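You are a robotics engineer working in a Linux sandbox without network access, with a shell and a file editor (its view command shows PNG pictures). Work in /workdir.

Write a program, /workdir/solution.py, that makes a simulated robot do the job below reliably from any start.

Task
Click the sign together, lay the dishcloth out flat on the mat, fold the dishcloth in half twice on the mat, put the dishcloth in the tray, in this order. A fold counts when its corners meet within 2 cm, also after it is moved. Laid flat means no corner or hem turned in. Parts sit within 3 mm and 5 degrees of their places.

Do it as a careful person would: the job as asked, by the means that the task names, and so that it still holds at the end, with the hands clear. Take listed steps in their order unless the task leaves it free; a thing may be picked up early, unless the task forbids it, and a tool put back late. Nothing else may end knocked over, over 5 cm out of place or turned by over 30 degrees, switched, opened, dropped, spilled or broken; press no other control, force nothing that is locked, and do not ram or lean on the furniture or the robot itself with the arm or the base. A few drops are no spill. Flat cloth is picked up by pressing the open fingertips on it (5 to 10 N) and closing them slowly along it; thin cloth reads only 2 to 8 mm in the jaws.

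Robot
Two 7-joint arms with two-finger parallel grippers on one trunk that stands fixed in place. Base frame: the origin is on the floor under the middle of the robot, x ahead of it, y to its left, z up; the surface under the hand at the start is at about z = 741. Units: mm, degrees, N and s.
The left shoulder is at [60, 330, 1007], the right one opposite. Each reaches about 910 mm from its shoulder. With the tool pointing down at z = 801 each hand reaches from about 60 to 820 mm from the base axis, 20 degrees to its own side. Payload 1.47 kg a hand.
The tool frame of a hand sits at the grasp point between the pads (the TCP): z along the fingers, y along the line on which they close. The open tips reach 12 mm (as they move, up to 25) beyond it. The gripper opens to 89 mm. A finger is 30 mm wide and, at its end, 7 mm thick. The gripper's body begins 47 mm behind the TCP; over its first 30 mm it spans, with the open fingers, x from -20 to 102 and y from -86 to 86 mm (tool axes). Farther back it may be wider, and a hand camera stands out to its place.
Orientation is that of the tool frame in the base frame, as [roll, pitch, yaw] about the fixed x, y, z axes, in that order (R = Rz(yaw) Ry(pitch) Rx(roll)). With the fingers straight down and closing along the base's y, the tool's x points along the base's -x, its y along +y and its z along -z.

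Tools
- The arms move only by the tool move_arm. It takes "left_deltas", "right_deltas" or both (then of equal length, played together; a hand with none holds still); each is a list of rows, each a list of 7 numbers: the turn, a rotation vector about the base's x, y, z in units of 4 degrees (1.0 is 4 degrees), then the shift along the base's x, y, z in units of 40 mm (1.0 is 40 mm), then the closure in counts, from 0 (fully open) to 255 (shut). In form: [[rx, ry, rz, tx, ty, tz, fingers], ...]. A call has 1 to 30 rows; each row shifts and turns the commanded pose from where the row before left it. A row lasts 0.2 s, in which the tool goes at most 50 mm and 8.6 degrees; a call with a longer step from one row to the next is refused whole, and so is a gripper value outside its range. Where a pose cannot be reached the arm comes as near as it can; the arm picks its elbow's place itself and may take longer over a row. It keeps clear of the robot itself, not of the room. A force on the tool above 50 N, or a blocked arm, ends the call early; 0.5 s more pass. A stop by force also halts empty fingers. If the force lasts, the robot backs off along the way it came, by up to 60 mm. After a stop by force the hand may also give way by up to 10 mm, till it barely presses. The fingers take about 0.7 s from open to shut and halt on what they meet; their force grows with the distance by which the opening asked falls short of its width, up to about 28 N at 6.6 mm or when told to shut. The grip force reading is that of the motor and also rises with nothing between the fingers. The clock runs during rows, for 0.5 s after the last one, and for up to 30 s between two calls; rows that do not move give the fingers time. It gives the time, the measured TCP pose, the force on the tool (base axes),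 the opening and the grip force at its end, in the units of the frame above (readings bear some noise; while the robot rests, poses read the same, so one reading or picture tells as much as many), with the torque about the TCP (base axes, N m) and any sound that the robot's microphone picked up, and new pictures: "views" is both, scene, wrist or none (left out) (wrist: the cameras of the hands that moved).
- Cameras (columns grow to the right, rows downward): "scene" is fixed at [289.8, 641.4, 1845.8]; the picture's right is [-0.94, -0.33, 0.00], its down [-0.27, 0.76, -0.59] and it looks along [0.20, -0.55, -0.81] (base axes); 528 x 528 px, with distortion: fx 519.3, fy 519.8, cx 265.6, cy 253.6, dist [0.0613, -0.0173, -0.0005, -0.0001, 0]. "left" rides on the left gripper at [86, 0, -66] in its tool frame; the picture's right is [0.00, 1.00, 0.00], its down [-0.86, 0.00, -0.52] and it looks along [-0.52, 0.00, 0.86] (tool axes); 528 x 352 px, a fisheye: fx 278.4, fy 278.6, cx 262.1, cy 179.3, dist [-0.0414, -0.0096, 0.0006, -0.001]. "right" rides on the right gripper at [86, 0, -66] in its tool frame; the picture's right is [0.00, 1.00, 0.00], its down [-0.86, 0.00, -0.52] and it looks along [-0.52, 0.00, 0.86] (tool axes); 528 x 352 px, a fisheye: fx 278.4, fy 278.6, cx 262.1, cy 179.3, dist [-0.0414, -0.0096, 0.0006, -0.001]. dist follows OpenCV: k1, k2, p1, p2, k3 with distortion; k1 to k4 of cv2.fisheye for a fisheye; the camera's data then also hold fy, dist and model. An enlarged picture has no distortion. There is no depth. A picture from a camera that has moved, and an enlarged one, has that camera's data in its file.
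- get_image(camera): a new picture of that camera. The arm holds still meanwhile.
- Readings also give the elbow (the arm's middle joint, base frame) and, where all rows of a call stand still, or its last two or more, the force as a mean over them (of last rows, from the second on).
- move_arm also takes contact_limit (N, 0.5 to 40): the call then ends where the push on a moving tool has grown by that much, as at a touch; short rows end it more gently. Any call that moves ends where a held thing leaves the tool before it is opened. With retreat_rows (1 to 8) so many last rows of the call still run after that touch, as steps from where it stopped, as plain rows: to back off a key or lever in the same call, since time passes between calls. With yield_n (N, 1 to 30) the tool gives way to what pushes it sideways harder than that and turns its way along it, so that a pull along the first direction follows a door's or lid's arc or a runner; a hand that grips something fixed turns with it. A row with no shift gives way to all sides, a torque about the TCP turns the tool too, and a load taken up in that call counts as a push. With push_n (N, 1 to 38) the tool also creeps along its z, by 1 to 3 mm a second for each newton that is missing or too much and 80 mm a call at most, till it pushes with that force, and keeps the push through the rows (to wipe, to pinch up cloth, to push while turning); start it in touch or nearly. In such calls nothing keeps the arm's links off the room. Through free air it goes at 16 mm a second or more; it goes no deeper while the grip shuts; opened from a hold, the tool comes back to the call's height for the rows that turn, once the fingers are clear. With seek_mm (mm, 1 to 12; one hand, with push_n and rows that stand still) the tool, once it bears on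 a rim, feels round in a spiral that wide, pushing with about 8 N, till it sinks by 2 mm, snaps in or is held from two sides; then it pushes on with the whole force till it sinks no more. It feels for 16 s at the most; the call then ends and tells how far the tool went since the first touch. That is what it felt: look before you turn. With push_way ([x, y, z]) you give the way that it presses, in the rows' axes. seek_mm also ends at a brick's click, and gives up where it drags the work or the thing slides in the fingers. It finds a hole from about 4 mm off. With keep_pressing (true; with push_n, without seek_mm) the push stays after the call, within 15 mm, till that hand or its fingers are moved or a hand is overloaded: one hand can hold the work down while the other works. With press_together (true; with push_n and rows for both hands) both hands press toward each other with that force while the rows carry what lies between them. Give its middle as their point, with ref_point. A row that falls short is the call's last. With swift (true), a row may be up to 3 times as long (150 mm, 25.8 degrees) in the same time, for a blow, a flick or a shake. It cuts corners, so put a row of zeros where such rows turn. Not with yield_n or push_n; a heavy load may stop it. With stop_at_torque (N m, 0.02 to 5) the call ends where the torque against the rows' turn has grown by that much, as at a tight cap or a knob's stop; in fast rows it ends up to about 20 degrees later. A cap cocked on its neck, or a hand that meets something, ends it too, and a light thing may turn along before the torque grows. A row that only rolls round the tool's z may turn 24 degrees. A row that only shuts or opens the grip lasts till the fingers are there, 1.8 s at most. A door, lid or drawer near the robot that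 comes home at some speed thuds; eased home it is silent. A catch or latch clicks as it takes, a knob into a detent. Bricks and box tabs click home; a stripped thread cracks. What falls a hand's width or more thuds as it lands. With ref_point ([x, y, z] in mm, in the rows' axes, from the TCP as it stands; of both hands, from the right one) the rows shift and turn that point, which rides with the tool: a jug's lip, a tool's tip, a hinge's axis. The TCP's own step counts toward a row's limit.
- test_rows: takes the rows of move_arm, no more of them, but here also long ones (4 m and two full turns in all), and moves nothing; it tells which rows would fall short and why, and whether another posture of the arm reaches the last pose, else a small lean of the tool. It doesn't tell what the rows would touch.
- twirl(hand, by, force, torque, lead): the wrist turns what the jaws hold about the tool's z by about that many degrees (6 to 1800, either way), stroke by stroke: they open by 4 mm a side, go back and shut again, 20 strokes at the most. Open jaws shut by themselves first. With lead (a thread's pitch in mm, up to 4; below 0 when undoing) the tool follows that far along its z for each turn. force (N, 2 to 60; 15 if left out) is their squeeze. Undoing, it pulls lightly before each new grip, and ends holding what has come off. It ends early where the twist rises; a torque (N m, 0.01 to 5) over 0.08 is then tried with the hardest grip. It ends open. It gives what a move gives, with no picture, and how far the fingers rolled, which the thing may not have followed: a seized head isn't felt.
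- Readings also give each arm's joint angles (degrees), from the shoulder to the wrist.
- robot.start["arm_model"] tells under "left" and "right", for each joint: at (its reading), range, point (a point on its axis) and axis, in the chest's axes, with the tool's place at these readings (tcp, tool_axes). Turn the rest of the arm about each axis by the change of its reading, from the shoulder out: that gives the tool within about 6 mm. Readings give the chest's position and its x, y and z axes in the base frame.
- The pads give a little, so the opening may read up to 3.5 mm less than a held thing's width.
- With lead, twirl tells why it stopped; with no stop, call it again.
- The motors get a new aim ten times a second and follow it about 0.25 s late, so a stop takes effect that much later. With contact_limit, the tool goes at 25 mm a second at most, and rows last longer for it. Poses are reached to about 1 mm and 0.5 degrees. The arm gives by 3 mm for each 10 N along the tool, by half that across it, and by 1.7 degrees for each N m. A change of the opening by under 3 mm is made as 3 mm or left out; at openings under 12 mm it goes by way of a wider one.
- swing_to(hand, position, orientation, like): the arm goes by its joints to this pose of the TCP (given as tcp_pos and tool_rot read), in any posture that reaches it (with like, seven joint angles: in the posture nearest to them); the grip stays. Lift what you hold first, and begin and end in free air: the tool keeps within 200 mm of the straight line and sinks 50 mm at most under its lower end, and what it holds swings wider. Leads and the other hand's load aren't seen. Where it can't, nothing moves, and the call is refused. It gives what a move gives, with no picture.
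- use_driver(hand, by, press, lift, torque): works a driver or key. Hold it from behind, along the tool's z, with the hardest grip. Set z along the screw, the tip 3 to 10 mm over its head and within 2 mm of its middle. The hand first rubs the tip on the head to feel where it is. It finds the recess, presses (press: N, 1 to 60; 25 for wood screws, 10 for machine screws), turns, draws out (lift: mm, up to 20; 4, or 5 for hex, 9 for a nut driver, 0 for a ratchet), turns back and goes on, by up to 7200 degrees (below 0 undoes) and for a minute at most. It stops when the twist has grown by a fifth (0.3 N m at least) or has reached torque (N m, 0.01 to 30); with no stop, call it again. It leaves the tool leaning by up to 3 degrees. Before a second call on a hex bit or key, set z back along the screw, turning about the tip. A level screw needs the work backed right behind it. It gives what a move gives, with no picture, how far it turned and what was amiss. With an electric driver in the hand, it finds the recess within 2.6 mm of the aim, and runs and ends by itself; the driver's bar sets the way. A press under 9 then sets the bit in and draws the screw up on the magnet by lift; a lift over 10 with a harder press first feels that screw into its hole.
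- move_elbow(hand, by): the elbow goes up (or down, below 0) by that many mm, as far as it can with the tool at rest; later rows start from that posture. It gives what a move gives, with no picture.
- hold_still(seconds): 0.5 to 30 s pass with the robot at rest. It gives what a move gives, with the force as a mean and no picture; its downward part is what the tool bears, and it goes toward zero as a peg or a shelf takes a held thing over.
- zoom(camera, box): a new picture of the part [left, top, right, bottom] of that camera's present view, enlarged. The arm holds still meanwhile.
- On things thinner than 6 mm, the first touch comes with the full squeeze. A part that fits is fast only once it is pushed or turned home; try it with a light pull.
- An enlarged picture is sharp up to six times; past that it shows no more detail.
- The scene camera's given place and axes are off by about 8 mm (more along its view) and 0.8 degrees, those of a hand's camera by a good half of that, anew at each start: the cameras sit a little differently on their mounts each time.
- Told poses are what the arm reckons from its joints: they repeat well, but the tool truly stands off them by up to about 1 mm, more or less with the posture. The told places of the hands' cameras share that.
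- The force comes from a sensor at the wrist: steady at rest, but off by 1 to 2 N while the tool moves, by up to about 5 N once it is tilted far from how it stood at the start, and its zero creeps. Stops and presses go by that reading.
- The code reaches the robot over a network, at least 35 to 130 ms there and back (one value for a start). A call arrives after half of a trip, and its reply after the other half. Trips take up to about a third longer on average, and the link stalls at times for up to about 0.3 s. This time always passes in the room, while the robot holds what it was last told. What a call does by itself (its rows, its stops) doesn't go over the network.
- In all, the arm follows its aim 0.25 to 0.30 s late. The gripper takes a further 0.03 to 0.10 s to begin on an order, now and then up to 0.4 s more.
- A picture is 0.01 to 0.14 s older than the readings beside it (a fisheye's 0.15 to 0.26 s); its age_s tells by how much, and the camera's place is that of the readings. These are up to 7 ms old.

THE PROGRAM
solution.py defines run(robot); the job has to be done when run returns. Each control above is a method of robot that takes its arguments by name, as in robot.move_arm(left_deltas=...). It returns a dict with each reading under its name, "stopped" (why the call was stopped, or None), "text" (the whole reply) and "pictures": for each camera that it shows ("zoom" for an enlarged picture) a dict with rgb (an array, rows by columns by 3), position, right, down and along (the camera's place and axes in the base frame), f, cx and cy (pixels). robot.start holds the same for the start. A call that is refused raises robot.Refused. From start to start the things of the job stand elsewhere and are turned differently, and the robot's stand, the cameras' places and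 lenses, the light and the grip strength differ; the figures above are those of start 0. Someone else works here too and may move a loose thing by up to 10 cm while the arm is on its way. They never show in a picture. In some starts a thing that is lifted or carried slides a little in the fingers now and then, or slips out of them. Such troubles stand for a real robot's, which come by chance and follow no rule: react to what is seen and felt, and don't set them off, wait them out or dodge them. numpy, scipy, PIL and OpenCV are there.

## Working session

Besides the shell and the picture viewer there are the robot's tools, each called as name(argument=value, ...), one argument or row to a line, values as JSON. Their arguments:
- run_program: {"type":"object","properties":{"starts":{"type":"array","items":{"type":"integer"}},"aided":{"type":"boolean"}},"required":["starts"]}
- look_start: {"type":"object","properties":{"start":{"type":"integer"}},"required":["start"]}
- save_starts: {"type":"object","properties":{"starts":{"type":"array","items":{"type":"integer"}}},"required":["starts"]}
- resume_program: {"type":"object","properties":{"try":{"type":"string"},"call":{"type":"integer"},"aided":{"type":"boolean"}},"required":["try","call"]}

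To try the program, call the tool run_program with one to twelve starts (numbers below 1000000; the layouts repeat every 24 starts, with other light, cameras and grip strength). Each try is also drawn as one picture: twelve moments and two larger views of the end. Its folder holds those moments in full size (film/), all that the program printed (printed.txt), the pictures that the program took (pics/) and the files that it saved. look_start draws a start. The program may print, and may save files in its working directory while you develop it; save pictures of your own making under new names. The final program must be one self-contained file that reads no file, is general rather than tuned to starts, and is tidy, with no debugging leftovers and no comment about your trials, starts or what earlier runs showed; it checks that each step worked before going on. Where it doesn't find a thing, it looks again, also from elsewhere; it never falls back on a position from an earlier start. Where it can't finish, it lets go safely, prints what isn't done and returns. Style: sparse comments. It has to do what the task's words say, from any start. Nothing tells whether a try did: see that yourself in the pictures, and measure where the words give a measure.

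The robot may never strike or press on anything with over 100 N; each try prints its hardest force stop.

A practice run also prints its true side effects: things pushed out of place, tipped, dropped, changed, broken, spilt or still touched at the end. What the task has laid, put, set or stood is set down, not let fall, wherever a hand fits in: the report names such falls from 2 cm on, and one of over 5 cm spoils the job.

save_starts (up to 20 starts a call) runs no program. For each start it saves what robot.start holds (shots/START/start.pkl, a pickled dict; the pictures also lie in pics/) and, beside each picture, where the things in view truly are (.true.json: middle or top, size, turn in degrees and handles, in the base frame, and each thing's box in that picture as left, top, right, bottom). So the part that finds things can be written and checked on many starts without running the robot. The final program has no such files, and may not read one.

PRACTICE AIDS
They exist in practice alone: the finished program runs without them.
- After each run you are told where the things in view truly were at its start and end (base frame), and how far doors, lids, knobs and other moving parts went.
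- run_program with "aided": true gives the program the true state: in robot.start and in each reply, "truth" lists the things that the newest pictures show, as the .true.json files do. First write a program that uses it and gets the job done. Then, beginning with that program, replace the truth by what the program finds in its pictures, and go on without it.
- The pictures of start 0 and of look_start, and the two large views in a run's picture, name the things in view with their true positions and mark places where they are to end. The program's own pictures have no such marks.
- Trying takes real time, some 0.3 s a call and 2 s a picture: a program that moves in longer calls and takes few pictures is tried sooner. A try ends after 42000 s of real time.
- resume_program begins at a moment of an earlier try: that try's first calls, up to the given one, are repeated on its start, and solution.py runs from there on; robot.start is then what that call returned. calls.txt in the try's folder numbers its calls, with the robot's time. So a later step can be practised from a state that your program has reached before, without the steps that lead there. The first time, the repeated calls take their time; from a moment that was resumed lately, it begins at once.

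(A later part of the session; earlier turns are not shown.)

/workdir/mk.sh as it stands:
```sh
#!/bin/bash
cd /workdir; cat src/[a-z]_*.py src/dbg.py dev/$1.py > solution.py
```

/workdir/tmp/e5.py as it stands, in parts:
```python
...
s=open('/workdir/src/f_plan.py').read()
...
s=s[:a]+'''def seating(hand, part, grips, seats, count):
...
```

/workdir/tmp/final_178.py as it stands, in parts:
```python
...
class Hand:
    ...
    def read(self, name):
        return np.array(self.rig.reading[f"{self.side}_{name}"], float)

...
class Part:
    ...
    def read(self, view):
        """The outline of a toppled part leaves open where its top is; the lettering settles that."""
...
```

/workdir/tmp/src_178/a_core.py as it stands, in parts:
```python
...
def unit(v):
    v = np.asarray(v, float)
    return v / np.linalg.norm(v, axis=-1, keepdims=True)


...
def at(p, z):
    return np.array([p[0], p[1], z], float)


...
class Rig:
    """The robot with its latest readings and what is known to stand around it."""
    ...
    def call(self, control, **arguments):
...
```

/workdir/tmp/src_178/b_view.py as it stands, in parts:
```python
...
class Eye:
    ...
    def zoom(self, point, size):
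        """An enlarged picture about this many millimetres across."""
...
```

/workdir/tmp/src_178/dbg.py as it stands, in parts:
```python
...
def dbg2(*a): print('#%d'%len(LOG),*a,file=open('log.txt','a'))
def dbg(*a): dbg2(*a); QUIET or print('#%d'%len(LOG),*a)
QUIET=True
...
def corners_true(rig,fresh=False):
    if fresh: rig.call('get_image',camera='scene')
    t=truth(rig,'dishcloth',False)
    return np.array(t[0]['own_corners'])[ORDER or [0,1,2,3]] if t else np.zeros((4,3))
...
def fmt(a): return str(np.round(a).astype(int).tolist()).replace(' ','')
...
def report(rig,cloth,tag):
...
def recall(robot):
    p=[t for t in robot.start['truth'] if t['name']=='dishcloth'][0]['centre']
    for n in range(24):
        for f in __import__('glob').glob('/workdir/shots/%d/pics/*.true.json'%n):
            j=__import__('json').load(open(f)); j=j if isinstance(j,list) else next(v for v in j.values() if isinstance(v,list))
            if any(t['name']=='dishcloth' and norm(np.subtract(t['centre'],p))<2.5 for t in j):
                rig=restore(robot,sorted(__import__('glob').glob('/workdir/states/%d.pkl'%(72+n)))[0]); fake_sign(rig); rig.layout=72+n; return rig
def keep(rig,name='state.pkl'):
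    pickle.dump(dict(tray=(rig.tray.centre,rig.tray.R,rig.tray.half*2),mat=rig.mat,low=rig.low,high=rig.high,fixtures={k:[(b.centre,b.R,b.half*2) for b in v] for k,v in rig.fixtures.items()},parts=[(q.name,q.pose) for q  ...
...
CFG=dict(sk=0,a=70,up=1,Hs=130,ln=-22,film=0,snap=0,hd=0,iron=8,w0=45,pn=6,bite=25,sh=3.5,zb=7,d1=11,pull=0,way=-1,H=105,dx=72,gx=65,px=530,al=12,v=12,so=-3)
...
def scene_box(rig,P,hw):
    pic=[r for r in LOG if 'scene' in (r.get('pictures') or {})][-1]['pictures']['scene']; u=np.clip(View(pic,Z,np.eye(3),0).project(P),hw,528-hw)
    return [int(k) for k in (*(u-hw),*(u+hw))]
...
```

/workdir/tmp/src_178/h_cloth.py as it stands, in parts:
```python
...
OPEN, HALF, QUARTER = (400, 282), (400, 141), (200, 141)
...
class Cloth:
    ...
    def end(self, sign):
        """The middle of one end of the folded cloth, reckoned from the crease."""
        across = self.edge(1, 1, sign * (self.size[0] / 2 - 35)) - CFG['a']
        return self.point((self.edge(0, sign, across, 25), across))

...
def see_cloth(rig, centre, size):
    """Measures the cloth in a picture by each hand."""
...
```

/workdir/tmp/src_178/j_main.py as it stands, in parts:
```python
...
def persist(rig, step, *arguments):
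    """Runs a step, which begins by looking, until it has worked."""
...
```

View /workdir/tmp/b.png

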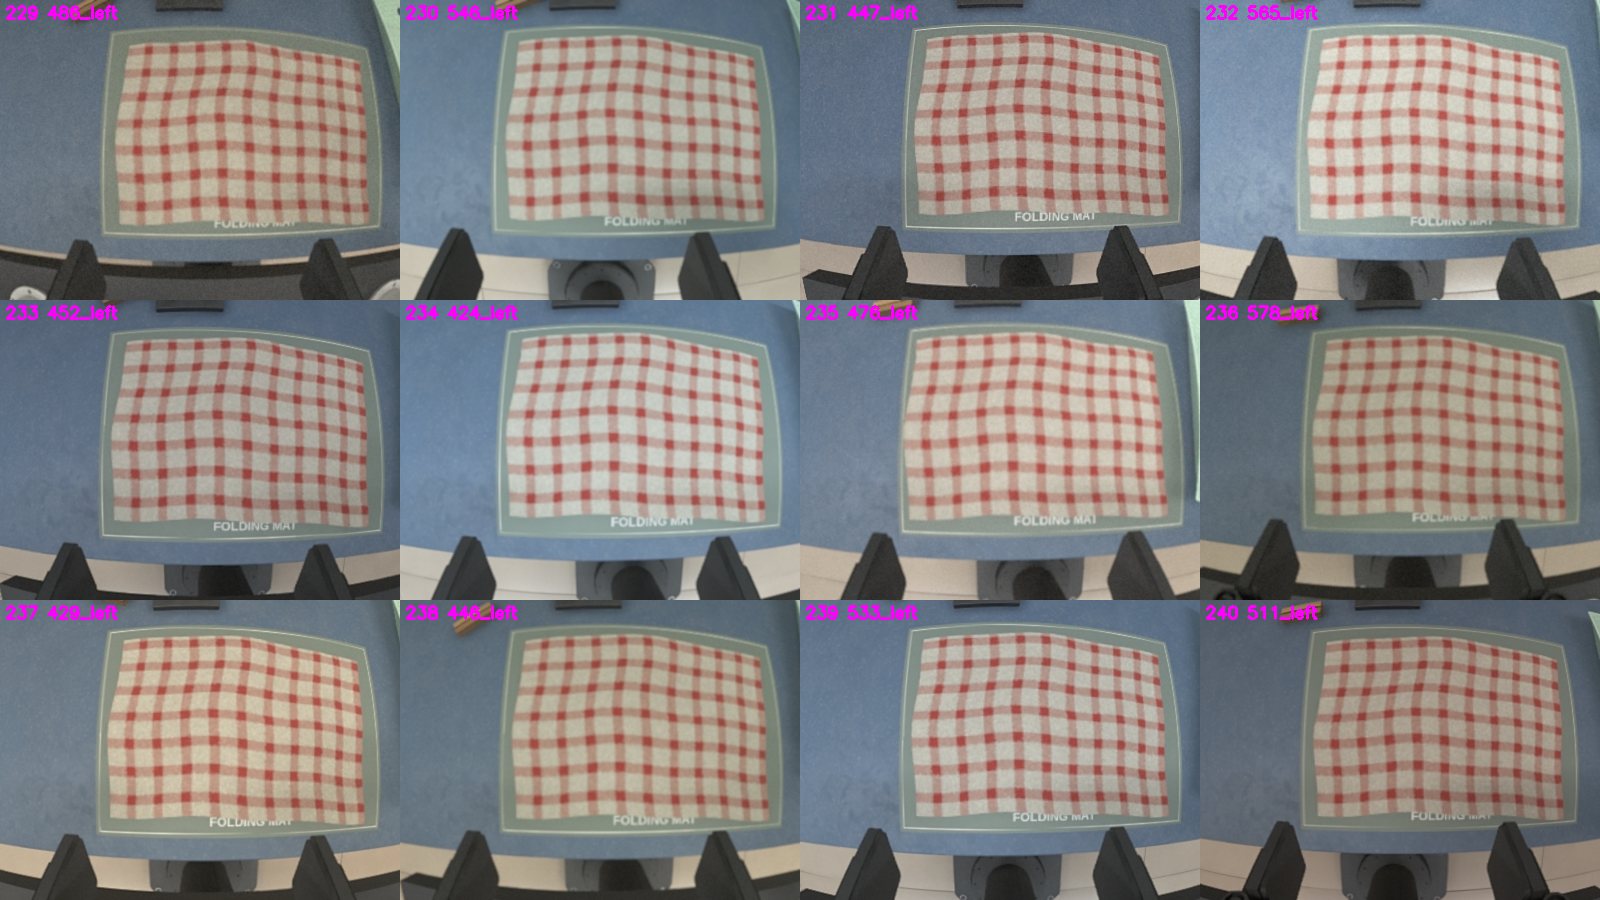

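View /workdir/tmp/c.png

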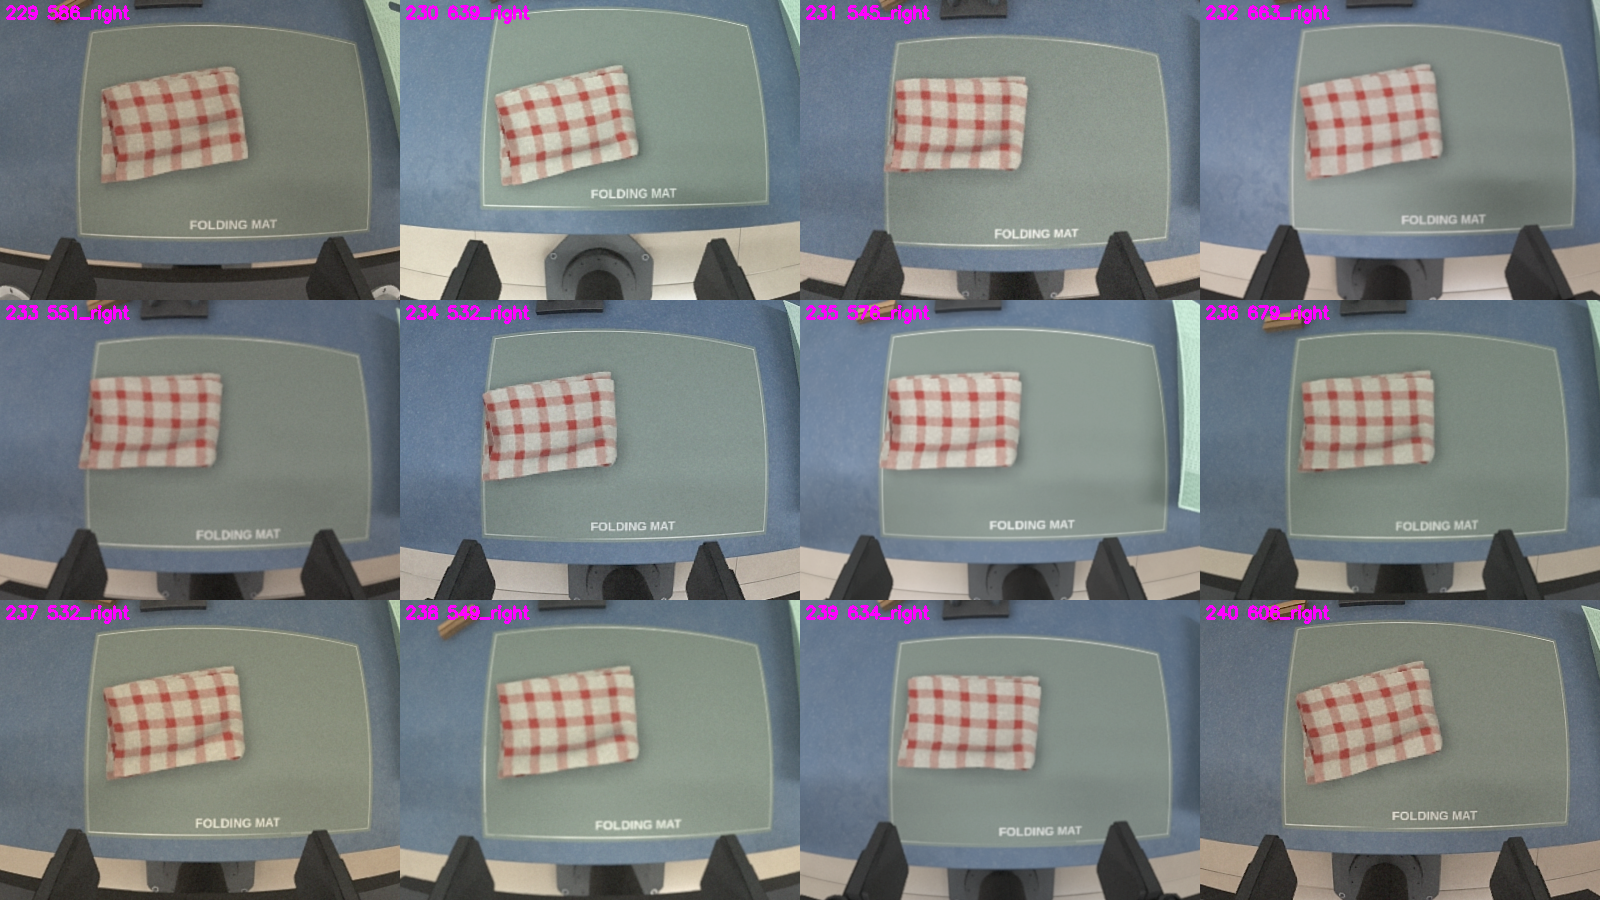

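```bash
cd /workdir
python3 - <<'P'
import glob,re,collections
D=collections.defaultdict(list)
for d in sorted(glob.glob('runs/1[5-7]*_start*')):
    if int(d[5:8])<155: continue
    try: L=open(d+'/log.txt').read()
    except OSError: continue
    m=re.search(r' place (\S+) (\d+)',L); s=re.findall(r' strip (\[\[\S+)',L); q=re.findall(r' quarter (\[\[\S+)',L); f=re.search(r' far (\w)',L)
    if m and s and q: D[int(d.split('start')[1])%24].append((m[1],m[2],f[1],max(c[1] for c in eval(s[-1])),max(c[0] for c in eval(s[-1])),max(c[1] for c in eval(q[-1]))))
for k in sorted(D): print(k,*D[k][-1],'|',[x[3] for x in D[k]][-4:],[x[5] for x in D[k]][-4:])
P
```

```text
0 [30,0,0] 102 r 209 120 215 | [213, 208, 215, 209] [224, 214, 211, 215]
1 [30,20,0] 92 l 225 89 215 | [226, 226, 226, 225] [213, 224, 232, 215]
2 [30,70,0] 98 r 276 106 213 | [276, 277, 276, 276] [206, 218, 219, 213]
3 [30,30,0] 95 r 234 96 203 | [236, 234, 235, 234] [199, 189, 198, 203]
4 [30,0,0] 90 r 203 81 201 | [202, 205, 203, 203] [200, 185, 199, 201]
5 [30,0,0] 102 r 212 122 210 | [212, 211, 212, 212] [206, 214, 211, 210]
6 [30,0,0] 93 l 205 91 221 | [206, 206, 206, 205] [216, 227, 214, 221]
7 [30,30,0] 96 r 237 102 201 | [237, 237, 237, 237] [201, 198, 202, 201]
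8 [30,0,0] 95 r 207 99 206 | [208, 207, 207, 207] [201, 208, 209, 206]
9 [30,0,0] 97 r 210 103 197 | [210] [197]
10 [30,0,0] 94 r 207 95 204 | [207, 206, 206, 207] [205, 208, 207, 204]
11 [30,0,0] 98 l 206 107 235 | [207, 204, 207, 206] [233, 226, 234, 235]
12 [30,10,0] 90 r 214 80 207 | [211, 210, 213, 214] [194, 193, 189, 207]
13 [30,20,0] 99 r 230 112 200 | [230, 231, 231, 230] [194, 196, 203, 200]
14 [-10,0,0] 99 r 204 71 210 | [207, 207, 208, 204] [198, 207, 204, 210]
15 [30,0,0] 88 l 202 85 205 | [202] [205]
16 [30,0,0] 97 r 207 104 203 | [209, 207] [198, 203]
17 [30,0,0] 88 l 200 90 223 | [200, 198, 200, 200] [219, 218, 261, 223]
18 [30,0,0] 95 l 208 98 231 | [204, 207, 208] [222, 257, 231]
19 [30,50,0] 88 l 259 83 227 | [250, 250, 251, 259] [205, 205, 216, 227]
20 [30,0,0] 91 r 204 85 199 | [203, 204] [193, 199]
21 [30,0,0] 95 r 209 99 204 | [209] [204]
22 [30,0,0] 94 r 208 93 202 | [208, 208, 208, 208] [203, 208, 210, 202]
23 [30,0,0] 87 r 202 91 200 | [202, 201, 201, 202] [197, 193, 197, 200]
```

```bash
cd /workdir; python3 - <<'P'
import glob,re,numpy as np
A=[]
for d in sorted(glob.glob('runs/1[4-7]*_start*')):
    if int(d[5:8])<147 or d[5:8]=='150': continue
    try: L=open(d+'/log.txt').read()
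    except OSError: continue
    m=re.findall(r' strip (m\S+ a\S+) yaw \d+ B-T left,right (\S+) (\S+)',L); p=re.findall(r' pinch (.*)',L); h=re.findall(r' held (.*)',L); o=re.findall(r' open m(.*)',L); T=re.findall(r' tray m.*SPREAD (\d+)',L)
    if not m: continue
    v=eval(m[-1][1])+eval(m[-1][2]); A.append(v)
    if np.abs(np.subtract(v,(0,-4,5,-6))).max()>7: print(d[5:],m[-1],p,h,o[-1:],T[-1:])
print(len(A),np.median(A,0),np.percentile(np.abs(A-np.median(A,0)),90,axis=0))
P
```

```text
147_start148 ('m0.97 a1.05', '[38,7]', '[0,7]') ['[2.3, 2.9]'] ['[2.3, 2.9]'] ['0.85 a0.92 yaw 90 at [0,6] warp 12 err 19'] ['39']
149_start72 ('m0.92 a0.98', '[20,-6]', '[5,-10]') ['[2.4, 2.4]'] ['[2.4, 2.4]'] ['0.91 a0.95 yaw 88 at [-6,0] warp 3 err 3 w [286,277]'] ['33']
156_start94 ('m0.89 a0.96', '[-1,-5]', '[13,-2]') ['[2.3, 2.3]'] ['[2.3, 2.3]'] ['0.95 a0.98 yaw 88 at [0,2] warp 6 err 4 w [284,282]'] ['24']
158_start179 ('m0.89 a0.96', '[0,-2]', '[4,29]') ['[2.3, 2.3]'] ['[2.3, 2.3]'] ['0.93 a0.97 yaw 88 at [2,-2] warp 4 err 3 w [283,281]'] ['27']
159_start83 ('m0.90 a0.97', '[18,-4]', '[4,-11]') ['[2.5, 2.5]'] ['[2.5, 2.5]'] ['0.91 a0.96 yaw 88 at [4,10] warp 5 err 4 w [283,279]'] ['11']
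163_start72 ('m0.92 a0.98', '[14,-7]', '[6,-10]') ['[5.1, 2.4]'] ['[2.4, 2.4]'] ['0.91 a0.95 yaw 88 at [-6,2] warp 4 err 3 w [286,278]'] ['22']
164_start91 ('m0.92 a0.98', '[48,-30]', '[4,-9]') ['[2.3, 2.3]'] ['[2.3, 2.3]'] ['0.95 a0.98 yaw 88 at [4,18] warp 3 err 4 w [282,282]'] ['30']
167_start72 ('m0.93 a0.98', '[24,-5]', '[4,-9]') ['[2.4, 2.4]'] ['[2.4, 2.4]'] ['0.93 a0.97 yaw 90 at [4,6] warp 1 err 5 w [281,281]'] ['28']
229 [-1. -5.  5. -7.] [2.  4.  2.2 3. ]
```

```bash
cd /workdir; for d in 149_start72 159_start83 163_start72 164_start91 167_start72 156_start94 158_start179 176_start72; do echo $d $(grep -E " (open|strip) \[\[" runs/$d/log.txt | tail -2 | cut -d' ' -f1,3) $(grep -E " (place|level|pinch)" runs/$d/log.txt | tr -d ' ' | tail -5); done; grep -n "def play" -A42 src/a_core.py | head -90
```

```text
149_start72 #67 [[11,204,1],[29,214,1],[119,-174,4],[116,-185,2]] #86 [[20,-6,0],[1,-7,2],[4,-14,17]] #47level[14.-13.] #48level[5.-4.] #49level[0.-8.] #50level[3.4.] #51pinch[2.4,2.4]
159_start83 #124 [[29,205,1],[46,211,1],[105,-180,3],[102,-191,2]] #143 [[17,-3,0],[-1,1,1],[3,-3,13]] #98place[30,0,0]98 #105level[9.-7.] #106level[12.9.] #107level[0.0.] #108pinch[2.5,2.5]
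163_start72 #66 [[19,203,1],[31,213,1],[120,-177,2],[116,-188,2]] #81 [[13,-7,-1],[1,-2,3],[7,-10,19]] #39place[30,0,0]102 #47level[17.-7.] #48level[-13.-1.] #49level[-2.2.] #50pinch[5.1,2.4]
164_start91 #70 [[34,231,0],[83,259,0],[74,-137,3],[70,-146,2]] #89 [[35,-5,0],[6,3,1],[8,-5,14]] #50level[7.-9.] #51level[6.9.] #52level[-0.-7.] #53level[1.-6.] #54pinch[2.3,2.3]
167_start72 #90 [[8,205,1],[30,215,1],[118,-174,3],[116,-184,2]] #105 [[22,-4,0],[1,-5,2],[2,-15,18]] #70level[-5.-11.] #71level[7.7.] #72level[4.7.] #73level[-12.-8.] #74pinch[2.4,2.4]
156_start94 #88 [[66,198,1],[65,203,2],[85,-197,1],[72,-200,1]] #105 [[0,-5,-2],[20,13,2],[27,1,18]] #48level[15.-17.] #49level[15.-11.] #50level[-5.-12.] #51level[-2.-3.] #52pinch[2.3,2.3]
158_start179 #423 [[53,197,1],[53,199,3],[97,-190,4],[90,-162,12]] #443 [[0,-2,-2],[-3,16,5],[-7,-41,5]] #378level[0.7.] #379level[6.-10.] #380level[6.1.] #381level[-9.0.] #382pinch[2.3,2.3]
176_start72 #68 [[36,205,1],[36,209,2],[120,-184,3],[115,-190,2]] #84 [[1,-4,-2],[8,5,0],[13,-13,20]] #156level[-14.] #157level[-25.] #158level[-26.] #159level[6.] #160level[-4.]
243:    def play(self, tracks, **options):
244-        """Runs (position, orientation, opening) rows for each hand; None keeps a value. Returns why it stopped."""
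245-        for first in range(0, len(next(iter(tracks.values()))), 30):
246-            before = {hand: (hand.aim_p, hand.aim_R) for hand in tracks}
247-            rows = {hand.side + "_deltas": [hand.row(*pose) for pose in track[first:first + 30]]
248-                    for hand, track in tracks.items()}
249-            try:
250-                stopped = self.call("move_arm", views="none", **rows, **options)["stopped"]
251-            except Failed:
252-                for hand, aim in before.items():
253-                    hand.aim_p, hand.aim_R = aim
254-                raise
255-            self.rows_played = first + next((int(n) for n in re.findall(r"in row (\d+)", stopped or "")), 30)
256-            for hand in tracks:
257-                if stopped or "push_n" in options:
258-                    hand.aim_p = hand.p
259-                if stopped and norm(turn_between(hand.R, hand.aim_R)) > 1.5:
260-                    hand.aim_R = hand.R
261-            if stopped:
262-                return stopped
263-        return None
264-
265-    def clearance(self, balls, ignore=(), floor=True):
266-        """Least gap between each set of spheres and the room."""
267-        gap = balls[..., 2] - TABLE if floor else np.full(balls.shape[:-1], 999.0)
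268-        loose = [part.boxes() for part in self.parts if part not in ignore and not part.holder]
269-        for box in itertools.chain([self.trunk], *self.fixtures.values(), *loose):
270-            gap = np.minimum(gap, box.distance(balls[..., :3]))
271-        return (gap - balls[..., 3]).min(-1)
272-
273-
274-class Hand:
275-    def __init__(self, rig, side):
276-        self.rig, self.side = rig, side
277-        self.sign = 1 if side == "left" else -1
278-        self.chain = Chain(rig.robot.start, side)
279-        self.aim_p, self.aim_R = self.p, self.R
280-        self.opening = 0.0 if self.read("finger_force") > 10 else float(self.width)
281-        self.held, self.squeezed = None, 0.0
282-        self.eye = Eye(self)
283-
284-    def read(self, name):
285-        return np.array(self.rig.reading[f"{self.side}_{name}"], float)
--
306:    def play(self, track, **options):
307-        return self.rig.play({self: track}, **options)
308-
309-    def line(self, p=None, R=None, opening=None, step=25.0, rows=None):
310-        p = self.aim_p if p is None else np.array(p, float)
311-        spin = np.zeros(3) if R is None else turn_between(self.aim_R, R)
312-        rows = rows or int(max(1, np.ceil(norm(p - self.aim_p) / step), np.ceil(norm(spin) / 6)))
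313-        return [(self.aim_p + (p - self.aim_p) * t,
314-                 Rotation.from_rotvec(spin * t, degrees=True).as_matrix() @ self.aim_R, opening) for t in ramp(rows)]
315-
316-    def move(self, p=None, R=None, opening=None, step=25.0, rest=0):
317-        """A straight move through free air, which has to arrive; it sinks slowly, since a stop takes effect late."""
318-        p, R = self.aim_p if p is None else p, self.aim_R if R is None else R
319-        step = min(step, 8 / max(0.01, -unit(p - self.aim_p + 1e-9)[2]))
320-        for _ in range(2):
321-            stopped = self.play(self.line(p, R, opening, step) + [(None, None, None)] * rest)
322-            if stopped:
323-                break
324-            if norm(self.p - p) < 3 and norm(turn_between(self.R, R)) < 2:
325-                return
326-            self.aim_p, self.aim_R = self.p, self.R
327-        raise Failed(f"the {self.side} hand did not arrive: {stopped or 'out of reach'}")
328-
329-    def grip(self, opening):
330-        if opening != self.opening:
331-            self.play([(None, None, opening)] + [(None, None, None)] * (2 if opening == 0 else 0))
332-
333-    def shape(self, p, R, opening):
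334-        balls = np.vstack([hand_shape(round(float(opening))), *([self.held.balls()] if self.held else [])])
335-        centres = np.einsum("nij,kj->nki", np.reshape(R, (-1, 3, 3)), balls[:, :3]) + np.reshape(p, (-1, 1, 3))
336-        return np.concatenate([centres, np.broadcast_to(balls[:, 3:], (*centres.shape[:2], 1))], 2)
337-
338-    def body(self, q, opening):
339-        p, R = self.chain.forward(q)[:2]
340-        return np.concatenate([self.shape(p, R, opening), self.chain.links(q)], 1)
341-
342-    def room(self, q, opening, ignore=(), alone=False):
343-        """Least gap to the room and, unless that is going to make way, to the other arm in each posture."""
344-        mine = self.body(q, opening)
345-        if alone:
346-            return self.rig.clearance(mine, ignore)
347-        theirs = self.other.body(self.other.q[None], self.other.width)[0]
348-        large, theirs = mine[:, mine[0, :, 3] > 10], theirs[theirs[:, 3] > 10]
```

```bash
cd /workdir; cat > dev/e78.py <<'P'
def run(robot):
    global QUIET; QUIET=True
    rig=recall(robot); keep(rig); rig.left_to_do=collections.defaultdict(int)
    line=[l for l in open('/workdir/dev/cfgs.txt') if l.startswith(('%d '%rig.layout,'* '))][0].split(' ',1)[1].strip(); dbg2('CFG',line)
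    CFG.update(eval('dict(%s)'%line))
    def snap(tag):
        C=corners_true(rig,True); a,b=rig.left.p,rig.right.p; v=unit(at(a-b,0)); B=np.array([np.cross(v,Z),v,Z]).T
        dbg('snap',tag,fmt((C[:2]-a)@B),fmt((C[[3,2]]-b)@B),[float(h.width) for h in rig.hands])
        rig.call('zoom',camera='scene',box=scene_box(rig,at((a+b)/2,780),110))
    play=Rig.play
    def spy(self,tracks,**o):
        n=len(next(iter(tracks.values())))
        if len(tracks)==2 and n>35 and not o:
            r=play(self,{h:t[:30] for h,t in tracks.items()}); snap('hang')
            r=play(self,{h:t[30:] for h,t in tracks.items()}); snap('laid'); self.rows_played=n; return r
        return play(self,tracks,**o)
    Rig.play=spy
    place=persist(rig,first_fold); snap('free')
    strip=see_cloth(rig,place,HALF); QUIET=False; report(rig,strip,'strip'); rig.right.eye.zoom(strip.end(1),220)
P
echo '* x=0' > dev/cfgs.txt; ./mk.sh e78
```

```text
(no output)
```

run_program(
  starts=[0,24,48,72,96,120,144,168,192,216,83,107],
  aided=true,
)

```text
start 0: the program ran to its end; ended at 169 s after 91 calls; force stops 0; side effects: none; picture: runs/179_start0/film.png
truly, at the start (base frame, mm): card frame middle [678.0, -317.0, 769.0], turned -164.0 degrees; offer card middle [693.0, 149.0, 778.0], turned -87.0 degrees; header clip middle [689.0, 272.0, 755.0], turned 82.0 degrees; sign post middle [685.0, -209.0, 749.0], turned 176.0 degrees; sign post middle [670.0, -111.0, 749.0], turned 98.0 degrees; dishcloth middle [458.0, 253.0, 739.0], its own corners [[316.0, 462.0, 741.0], [273.0, 199.0, 674.0], [592.0, 52.0, 742.0], [691.0, 315.0, 741.0]], 100% lying open; mat top [490.0, -100.0, 741.0], turned -90.0 degrees; show tray top [545.0, -543.0, 744.0], turned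 -80.0 degrees
truly, at the end (base frame, mm): card frame middle [678.0, -317.0, 769.0], turned -164.0 degrees; offer card middle [693.0, 149.0, 778.0], turned -87.0 degrees; header clip middle [689.0, 272.0, 755.0], turned 82.0 degrees; sign post middle [685.0, -211.0, 749.0], turned -94.0 degrees; sign post middle [670.0, -111.0, 749.0], turned 98.0 degrees; dishcloth middle [503.0, -97.0, 743.0], its own corners [[608.0, -287.0, 743.0], [609.0, -282.0, 744.0], [525.0, 109.0, 744.0], [524.0, 107.0, 742.0]], 52% lying open; mat top [490.0, -100.0, 741.0], turned -90.0 degrees; show tray top [545.0, -543.0, 744.0], turned -80.0 degrees
#90 shear [9,11]
#90 strip m0.87 a0.94 yaw 102 B-T left,right [1,-2] [2,-5]

start 24: the program ran to its end; ended at 170 s after 97 calls; force stops 0; side effects: none; picture: runs/179_start24/film.png
truly, at the start (base frame, mm): card frame middle [678.0, -317.0, 769.0], turned -164.0 degrees; offer card middle [693.0, 149.0, 778.0], turned -87.0 degrees; header clip middle [689.0, 272.0, 755.0], turned 82.0 degrees; sign post middle [685.0, -209.0, 749.0], turned 176.0 degrees; sign post middle [670.0, -111.0, 749.0], turned 98.0 degrees; dishcloth middle [458.0, 253.0, 739.0], its own corners [[316.0, 462.0, 741.0], [273.0, 199.0, 674.0], [592.0, 52.0, 742.0], [691.0, 315.0, 741.0]], 100% lying open; mat top [490.0, -100.0, 741.0], turned -90.0 degrees; show tray top [545.0, -543.0, 744.0], turned -80.0 degrees; card block middle [691.0, 149.0, 750.0], turned -87.0 degrees; sign foot middle [715.0, 0.0, 752.0], turned -90.0 degrees
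truly, at the end (base frame, mm): card frame middle [678.0, -317.0, 769.0], turned -164.0 degrees; offer card middle [693.0, 149.0, 778.0], turned -87.0 degrees; header clip middle [689.0, 272.0, 755.0], turned 82.0 degrees; sign post middle [685.0, -208.0, 749.0], turned 86.0 degrees; sign post middle [670.0, -111.0, 749.0], turned 98.0 degrees; dishcloth middle [502.0, -94.0, 743.0], its own corners [[606.0, -284.0, 743.0], [611.0, -279.0, 744.0], [524.0, 113.0, 743.0], [524.0, 107.0, 742.0]], 53% lying open; mat top [490.0, -100.0, 741.0], turned -90.0 degrees; show tray top [545.0, -543.0, 744.0], turned -80.0 degrees
#96 shear [11,12]
#96 strip m0.91 a0.98 yaw 103 B-T left,right [1,-6] [6,-4]

start 48: the program ran to its end; ended at 241 s after 136 calls; force stops 0; side effects: none; picture: runs/179_start48/film.png
truly, at the start (base frame, mm): card frame middle [678.0, -317.0, 769.0], turned -164.0 degrees; offer card middle [693.0, 149.0, 778.0], turned -87.0 degrees; header clip middle [689.0, 272.0, 755.0], turned 82.0 degrees; sign post middle [685.0, -209.0, 749.0], turned 176.0 degrees; sign post middle [670.0, -111.0, 749.0], turned 98.0 degrees; dishcloth middle [458.0, 253.0, 739.0], its own corners [[316.0, 462.0, 741.0], [273.0, 199.0, 674.0], [592.0, 52.0, 742.0], [691.0, 315.0, 741.0]], 100% lying open; mat top [490.0, -100.0, 741.0], turned -90.0 degrees; show tray top [545.0, -543.0, 744.0], turned -80.0 degrees; tray middle [545.0, -543.0, 771.0], turned -80.0 degrees; card block middle [691.0, 149.0, 750.0], turned -87.0 degrees; sign foot middle [715.0, 0.0, 752.0], turned -90.0 degrees
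truly, at the end (base frame, mm): card frame middle [678.0, -317.0, 769.0], turned -164.0 degrees; offer card middle [693.0, 149.0, 778.0], turned -87.0 degrees; header clip middle [689.0, 272.0, 755.0], turned 82.0 degrees; sign post middle [685.0, -211.0, 749.0], turned -94.0 degrees; sign post middle [670.0, -111.0, 749.0], turned 98.0 degrees; dishcloth middle [505.0, -97.0, 743.0], its own corners [[608.0, -287.0, 743.0], [612.0, -280.0, 744.0], [525.0, 111.0, 743.0], [527.0, 107.0, 742.0]], 53% lying open; mat top [490.0, -100.0, 741.0], turned -90.0 degrees; show tray top [545.0, -543.0, 744.0], turned -80.0 degrees
#135 shear [12,14]
#135 strip m0.86 a0.95 yaw 103 B-T left,right [-1,-4] [5,-6]

start 72: the program ran to its end; ended at 175 s after 97 calls; force stops 0; side effects: none; picture: runs/179_start72/film.png
truly, at the start (base frame, mm): card frame middle [678.0, -317.0, 769.0], turned -164.0 degrees; offer card middle [693.0, 149.0, 778.0], turned -87.0 degrees; header clip middle [689.0, 272.0, 755.0], turned 82.0 degrees; sign post middle [685.0, -209.0, 749.0], turned 176.0 degrees; sign post middle [670.0, -111.0, 749.0], turned 98.0 degrees; dishcloth middle [458.0, 253.0, 739.0], its own corners [[316.0, 462.0, 741.0], [273.0, 199.0, 674.0], [592.0, 52.0, 742.0], [691.0, 315.0, 741.0]], 100% lying open; mat top [490.0, -100.0, 741.0], turned -90.0 degrees; show tray top [545.0, -543.0, 744.0], turned -80.0 degrees
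truly, at the end (base frame, mm): card frame middle [678.0, -317.0, 769.0], turned -164.0 degrees; offer card middle [693.0, 149.0, 778.0], turned -87.0 degrees; header clip middle [689.0, 272.0, 755.0], turned 82.0 degrees; sign post middle [686.0, -204.0, 749.0], turned 86.0 degrees; sign post middle [670.0, -111.0, 749.0], turned 98.0 degrees; dishcloth middle [503.0, -93.0, 744.0], its own corners [[607.0, -287.0, 744.0], [608.0, -274.0, 744.0], [523.0, 115.0, 743.0], [517.0, 104.0, 742.0]], 52% lying open; mat top [490.0, -100.0, 741.0], turned -90.0 degrees; show tray top [545.0, -543.0, 744.0], turned -80.0 degrees
#96 shear [-3,19]
#96 strip m0.93 a0.99 yaw 102 B-T left,right [8,-10] [4,-13]

start 96: the program ran to its end; ended at 311 s after 181 calls; force stops 0; side effects: none; picture: runs/179_start96/film.png
truly, at the start (base frame, mm): card frame middle [678.0, -317.0, 769.0], turned -164.0 degrees; offer card middle [693.0, 149.0, 778.0], turned -87.0 degrees; header clip middle [689.0, 272.0, 755.0], turned 82.0 degrees; sign post middle [685.0, -209.0, 749.0], turned 176.0 degrees; sign post middle [670.0, -111.0, 749.0], turned 98.0 degrees; dishcloth middle [458.0, 253.0, 739.0], its own corners [[316.0, 462.0, 741.0], [273.0, 199.0, 674.0], [592.0, 52.0, 742.0], [691.0, 315.0, 741.0]], 100% lying open; mat top [490.0, -100.0, 741.0], turned -90.0 degrees; show tray top [545.0, -543.0, 744.0], turned -80.0 degrees; tray middle [545.0, -543.0, 771.0], turned -80.0 degrees; card block middle [691.0, 149.0, 750.0], turned -87.0 degrees
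truly, at the end (base frame, mm): card frame middle [678.0, -317.0, 769.0], turned -164.0 degrees; offer card middle [693.0, 149.0, 778.0], turned -87.0 degrees; header clip middle [689.0, 272.0, 755.0], turned 82.0 degrees; sign post middle [685.0, -209.0, 749.0], turned 86.0 degrees; sign post middle [670.0, -111.0, 749.0], turned 98.0 degrees; dishcloth middle [502.0, -95.0, 743.0], its own corners [[605.0, -287.0, 743.0], [609.0, -278.0, 744.0], [524.0, 113.0, 743.0], [526.0, 108.0, 742.0]], 53% lying open; mat top [490.0, -100.0, 741.0], turned -90.0 degrees; show tray top [545.0, -543.0, 744.0], turned -80.0 degrees
#180 shear [10,15]
#180 strip m0.89 a0.96 yaw 102 B-T left,right [-1,-5] [6,-8]

start 120: the program ran to its end; ended at 175 s after 97 calls; force stops 0; side effects: none; picture: runs/179_start120/film.png
truly, at the start (base frame, mm): card frame middle [678.0, -317.0, 769.0], turned -164.0 degrees; offer card middle [693.0, 149.0, 778.0], turned -87.0 degrees; header clip middle [689.0, 272.0, 755.0], turned 82.0 degrees; sign post middle [685.0, -209.0, 749.0], turned 176.0 degrees; sign post middle [670.0, -111.0, 749.0], turned 98.0 degrees; dishcloth middle [458.0, 253.0, 739.0], its own corners [[316.0, 462.0, 741.0], [273.0, 199.0, 674.0], [592.0, 52.0, 742.0], [691.0, 315.0, 741.0]], 100% lying open; mat top [490.0, -100.0, 741.0], turned -90.0 degrees; show tray top [545.0, -543.0, 744.0], turned -80.0 degrees; card block middle [691.0, 149.0, 750.0], turned -87.0 degrees
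truly, at the end (base frame, mm): card frame middle [678.0, -317.0, 769.0], turned -164.0 degrees; offer card middle [693.0, 149.0, 778.0], turned -87.0 degrees; header clip middle [689.0, 272.0, 755.0], turned 82.0 degrees; sign post middle [685.0, -208.0, 749.0], turned 86.0 degrees; sign post middle [670.0, -111.0, 749.0], turned 98.0 degrees; dishcloth middle [504.0, -96.0, 743.0], its own corners [[607.0, -287.0, 743.0], [609.0, -283.0, 744.0], [527.0, 111.0, 743.0], [528.0, 108.0, 742.0]], 53% lying open; mat top [490.0, -100.0, 741.0], turned -90.0 degrees; show tray top [545.0, -543.0, 744.0], turned -80.0 degrees
#96 shear [11,16]
#96 strip m0.91 a0.98 yaw 102 B-T left,right [0,-3] [3,-3]

start 144: the program ran to its end; ended at 228 s after 137 calls; force stops 0; side effects: none; picture: runs/179_start144/film.png
truly, at the start (base frame, mm): card frame middle [678.0, -317.0, 769.0], turned -164.0 degrees; offer card middle [693.0, 149.0, 778.0], turned -87.0 degrees; header clip middle [688.0, 272.0, 755.0], turned 82.0 degrees; sign post middle [685.0, -209.0, 749.0], turned 176.0 degrees; sign post middle [670.0, -111.0, 749.0], turned 98.0 degrees; dishcloth middle [458.0, 253.0, 739.0], its own corners [[316.0, 462.0, 741.0], [273.0, 199.0, 674.0], [592.0, 52.0, 742.0], [691.0, 315.0, 741.0]], 100% lying open; mat top [490.0, -100.0, 741.0], turned -90.0 degrees; show tray top [545.0, -543.0, 744.0], turned -80.0 degrees; tray middle [545.0, -543.0, 771.0], turned -80.0 degrees; sign foot middle [715.0, 0.0, 752.0], turned -90.0 degrees
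truly, at the end (base frame, mm): card frame middle [678.0, -317.0, 769.0], turned -164.0 degrees; offer card middle [693.0, 149.0, 778.0], turned -87.0 degrees; header clip middle [688.0, 272.0, 755.0], turned 82.0 degrees; sign post middle [685.0, -209.0, 749.0], turned 176.0 degrees; sign post middle [670.0, -111.0, 749.0], turned 98.0 degrees; dishcloth middle [505.0, -97.0, 743.0], its own corners [[608.0, -281.0, 742.0], [610.0, -287.0, 744.0], [546.0, 108.0, 742.0], [508.0, 108.0, 742.0]], 56% lying open; mat top [490.0, -100.0, 741.0], turned -90.0 degrees; show tray top [545.0, -543.0, 744.0], turned -80.0 degrees
#136 shear [17,16]
#136 strip m0.91 a1.02 yaw 103 B-T left,right [37,9] [1,6]

start 168: the program ran to its end; ended at 177 s after 96 calls; force stops 0; side effects: none; picture: runs/179_start168/film.png
truly, at the start (base frame, mm): card frame middle [678.0, -317.0, 769.0], turned -164.0 degrees; offer card middle [693.0, 149.0, 778.0], turned -87.0 degrees; header clip middle [689.0, 272.0, 755.0], turned 82.0 degrees; sign post middle [685.0, -209.0, 749.0], turned 176.0 degrees; sign post middle [670.0, -111.0, 749.0], turned 98.0 degrees; dishcloth middle [458.0, 253.0, 739.0], its own corners [[316.0, 462.0, 741.0], [273.0, 199.0, 674.0], [592.0, 52.0, 742.0], [691.0, 315.0, 741.0]], 100% lying open; mat top [490.0, -100.0, 741.0], turned -90.0 degrees; show tray top [545.0, -543.0, 744.0], turned -80.0 degrees; sign foot middle [715.0, 0.0, 752.0], turned -90.0 degrees; tray middle [545.0, -543.0, 771.0], turned -80.0 degrees; leaflet middle [909.0, 17.0, 873.0], turned -90.0 degrees
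truly, at the end (base frame, mm): card frame middle [678.0, -317.0, 769.0], turned -164.0 degrees; offer card middle [693.0, 149.0, 778.0], turned -87.0 degrees; header clip middle [689.0, 272.0, 755.0], turned 82.0 degrees; sign post middle [685.0, -211.0, 749.0], turned -94.0 degrees; sign post middle [670.0, -111.0, 749.0], turned 98.0 degrees; dishcloth middle [501.0, -93.0, 744.0], its own corners [[606.0, -283.0, 743.0], [611.0, -276.0, 744.0], [522.0, 115.0, 743.0], [514.0, 110.0, 742.0]], 53% lying open; mat top [490.0, -100.0, 741.0], turned -90.0 degrees; show tray top [545.0, -543.0, 744.0], turned -80.0 degrees
#95 shear [3,10]
#95 strip m0.90 a0.96 yaw 102 B-T left,right [9,-3] [6,-6]

start 192: the program ran to its end; ended at 179 s after 97 calls; force stops 0; side effects: none; picture: runs/179_start192/film.png
truly, at the start (base frame, mm): card frame middle [678.0, -317.0, 769.0], turned -164.0 degrees; offer card middle [693.0, 149.0, 778.0], turned -87.0 degrees; header clip middle [689.0, 272.0, 755.0], turned 82.0 degrees; sign post middle [685.0, -209.0, 749.0], turned 176.0 degrees; sign post middle [670.0, -111.0, 749.0], turned 98.0 degrees; dishcloth middle [458.0, 253.0, 739.0], its own corners [[316.0, 462.0, 741.0], [273.0, 199.0, 674.0], [592.0, 52.0, 742.0], [691.0, 315.0, 741.0]], 100% lying open; mat top [490.0, -100.0, 741.0], turned -90.0 degrees; show tray top [545.0, -543.0, 744.0], turned -80.0 degrees; card block middle [691.0, 149.0, 750.0], turned -87.0 degrees; sign foot middle [715.0, 0.0, 752.0], turned -90.0 degrees; leaflet middle [909.0, 17.0, 873.0], turned -90.0 degrees
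truly, at the end (base frame, mm): card frame middle [678.0, -317.0, 769.0], turned -164.0 degrees; offer card middle [693.0, 149.0, 778.0], turned -87.0 degrees; header clip middle [689.0, 272.0, 755.0], turned 82.0 degrees; sign post middle [685.0, -211.0, 749.0], turned -94.0 degrees; sign post middle [670.0, -111.0, 749.0], turned 98.0 degrees; dishcloth middle [504.0, -98.0, 743.0], its own corners [[608.0, -289.0, 743.0], [611.0, -284.0, 744.0], [526.0, 108.0, 744.0], [527.0, 105.0, 742.0]], 53% lying open; mat top [490.0, -100.0, 741.0], turned -90.0 degrees; show tray top [545.0, -543.0, 744.0], turned -80.0 degrees
#96 shear [12,16]
#96 strip m0.89 a0.97 yaw 103 B-T left,right [0,-3] [4,-4]

start 216: the program ran to its end; ended at 171 s after 94 calls; force stops 0; side effects: none; picture: runs/179_start216/film.png
truly, at the start (base frame, mm): card frame middle [678.0, -317.0, 769.0], turned -164.0 degrees; offer card middle [693.0, 149.0, 778.0], turned -87.0 degrees; header clip middle [689.0, 272.0, 755.0], turned 82.0 degrees; sign post middle [685.0, -209.0, 749.0], turned 176.0 degrees; sign post middle [670.0, -111.0, 749.0], turned 98.0 degrees; dishcloth middle [458.0, 253.0, 739.0], its own corners [[316.0, 462.0, 741.0], [273.0, 199.0, 674.0], [592.0, 52.0, 742.0], [691.0, 315.0, 741.0]], 100% lying open; mat top [490.0, -100.0, 741.0], turned -90.0 degrees; show tray top [545.0, -543.0, 744.0], turned -80.0 degrees
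truly, at the end (base frame, mm): card frame middle [678.0, -317.0, 769.0], turned -164.0 degrees; offer card middle [693.0, 149.0, 778.0], turned -87.0 degrees; header clip middle [689.0, 272.0, 755.0], turned 82.0 degrees; sign post middle [685.0, -211.0, 749.0], turned -94.0 degrees; sign post middle [670.0, -111.0, 749.0], turned 98.0 degrees; dishcloth middle [503.0, -93.0, 743.0], its own corners [[608.0, -285.0, 743.0], [609.0, -277.0, 744.0], [525.0, 114.0, 743.0], [527.0, 110.0, 742.0]], 53% lying open; mat top [490.0, -100.0, 741.0], turned -90.0 degrees; show tray top [545.0, -543.0, 744.0], turned -80.0 degrees
#93 shear [10,17]
#93 strip m0.90 a0.97 yaw 103 B-T left,right [-1,-4] [3,-8]

start 83: the program ran to its end; ended at 130 s after 76 calls; force stops 0; side effects: none; picture: runs/179_start83/film.png
truly, at the start (base frame, mm): card frame middle [715.0, -44.0, 768.0], turned 104.0 degrees; offer card middle [625.0, 317.0, 778.0], turned -119.0 degrees; header clip middle [758.0, 407.0, 755.0], turned -20.0 degrees; sign post middle [694.0, -169.0, 749.0], turned -71.0 degrees; sign post middle [615.0, 53.0, 750.0], turned -17.0 degrees; dishcloth middle [400.0, 460.0, 739.0], its own corners [[233.0, 651.0, 740.0], [225.0, 379.0, 673.0], [556.0, 276.0, 742.0], [623.0, 549.0, 741.0]], 99% lying open; mat top [440.0, 50.0, 741.0], turned -90.0 degrees; show tray top [565.0, -367.0, 744.0], turned -94.0 degrees; card block middle [623.0, 318.0, 750.0], turned -119.0 degrees; tray middle [565.0, -367.0, 771.0], turned -94.0 degrees; sign foot middle [665.0, 150.0, 752.0], turned -90.0 degrees
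truly, at the end (base frame, mm): card frame middle [715.0, -44.0, 768.0], turned 104.0 degrees; offer card middle [625.0, 317.0, 778.0], turned -119.0 degrees; header clip middle [758.0, 407.0, 755.0], turned -20.0 degrees; sign post middle [694.0, -169.0, 749.0], turned -71.0 degrees; sign post middle [615.0, 53.0, 750.0], turned -17.0 degrees; dishcloth middle [454.0, 54.0, 743.0], its own corners [[542.0, -145.0, 743.0], [546.0, -138.0, 744.0], [492.0, 258.0, 744.0], [492.0, 255.0, 742.0]], 53% lying open; mat top [440.0, 50.0, 741.0], turned -90.0 degrees; show tray top [565.0, -367.0, 744.0], turned -94.0 degrees
#75 shear [8,14]
#75 strip m0.93 a0.99 yaw 98 B-T left,right [0,-3] [5,-6]

start 107: the program ran to its end; ended at 249 s after 135 calls; force stops 0; side effects: none; picture: runs/179_start107/film.png
truly, at the start (base frame, mm): card frame middle [715.0, -44.0, 768.0], turned 104.0 degrees; offer card middle [625.0, 317.0, 778.0], turned -119.0 degrees; header clip middle [758.0, 407.0, 755.0], turned -20.0 degrees; sign post middle [694.0, -169.0, 749.0], turned -71.0 degrees; sign post middle [615.0, 53.0, 750.0], turned -17.0 degrees; dishcloth middle [400.0, 460.0, 739.0], its own corners [[233.0, 651.0, 740.0], [225.0, 379.0, 673.0], [556.0, 276.0, 742.0], [623.0, 549.0, 741.0]], 99% lying open; mat top [440.0, 50.0, 741.0], turned -90.0 degrees; show tray top [565.0, -367.0, 744.0], turned -94.0 degrees; card block middle [623.0, 318.0, 750.0], turned -119.0 degrees; sign foot middle [665.0, 150.0, 752.0], turned -90.0 degrees
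truly, at the end (base frame, mm): card frame middle [715.0, -44.0, 768.0], turned 104.0 degrees; offer card middle [625.0, 317.0, 778.0], turned -119.0 degrees; header clip middle [758.0, 407.0, 755.0], turned -20.0 degrees; sign post middle [694.0, -169.0, 749.0], turned -71.0 degrees; sign post middle [615.0, 53.0, 750.0], turned -17.0 degrees; dishcloth middle [448.0, 56.0, 743.0], its own corners [[545.0, -136.0, 743.0], [549.0, -133.0, 744.0], [483.0, 262.0, 742.0], [458.0, 258.0, 742.0]], 53% lying open; mat top [440.0, 50.0, 741.0], turned -90.0 degrees; show tray top [565.0, -367.0, 744.0], turned -94.0 degrees
#134 shear [3,15]
#134 strip m0.94 a1.02 yaw 102 B-T left,right [25,1] [5,-2]
```

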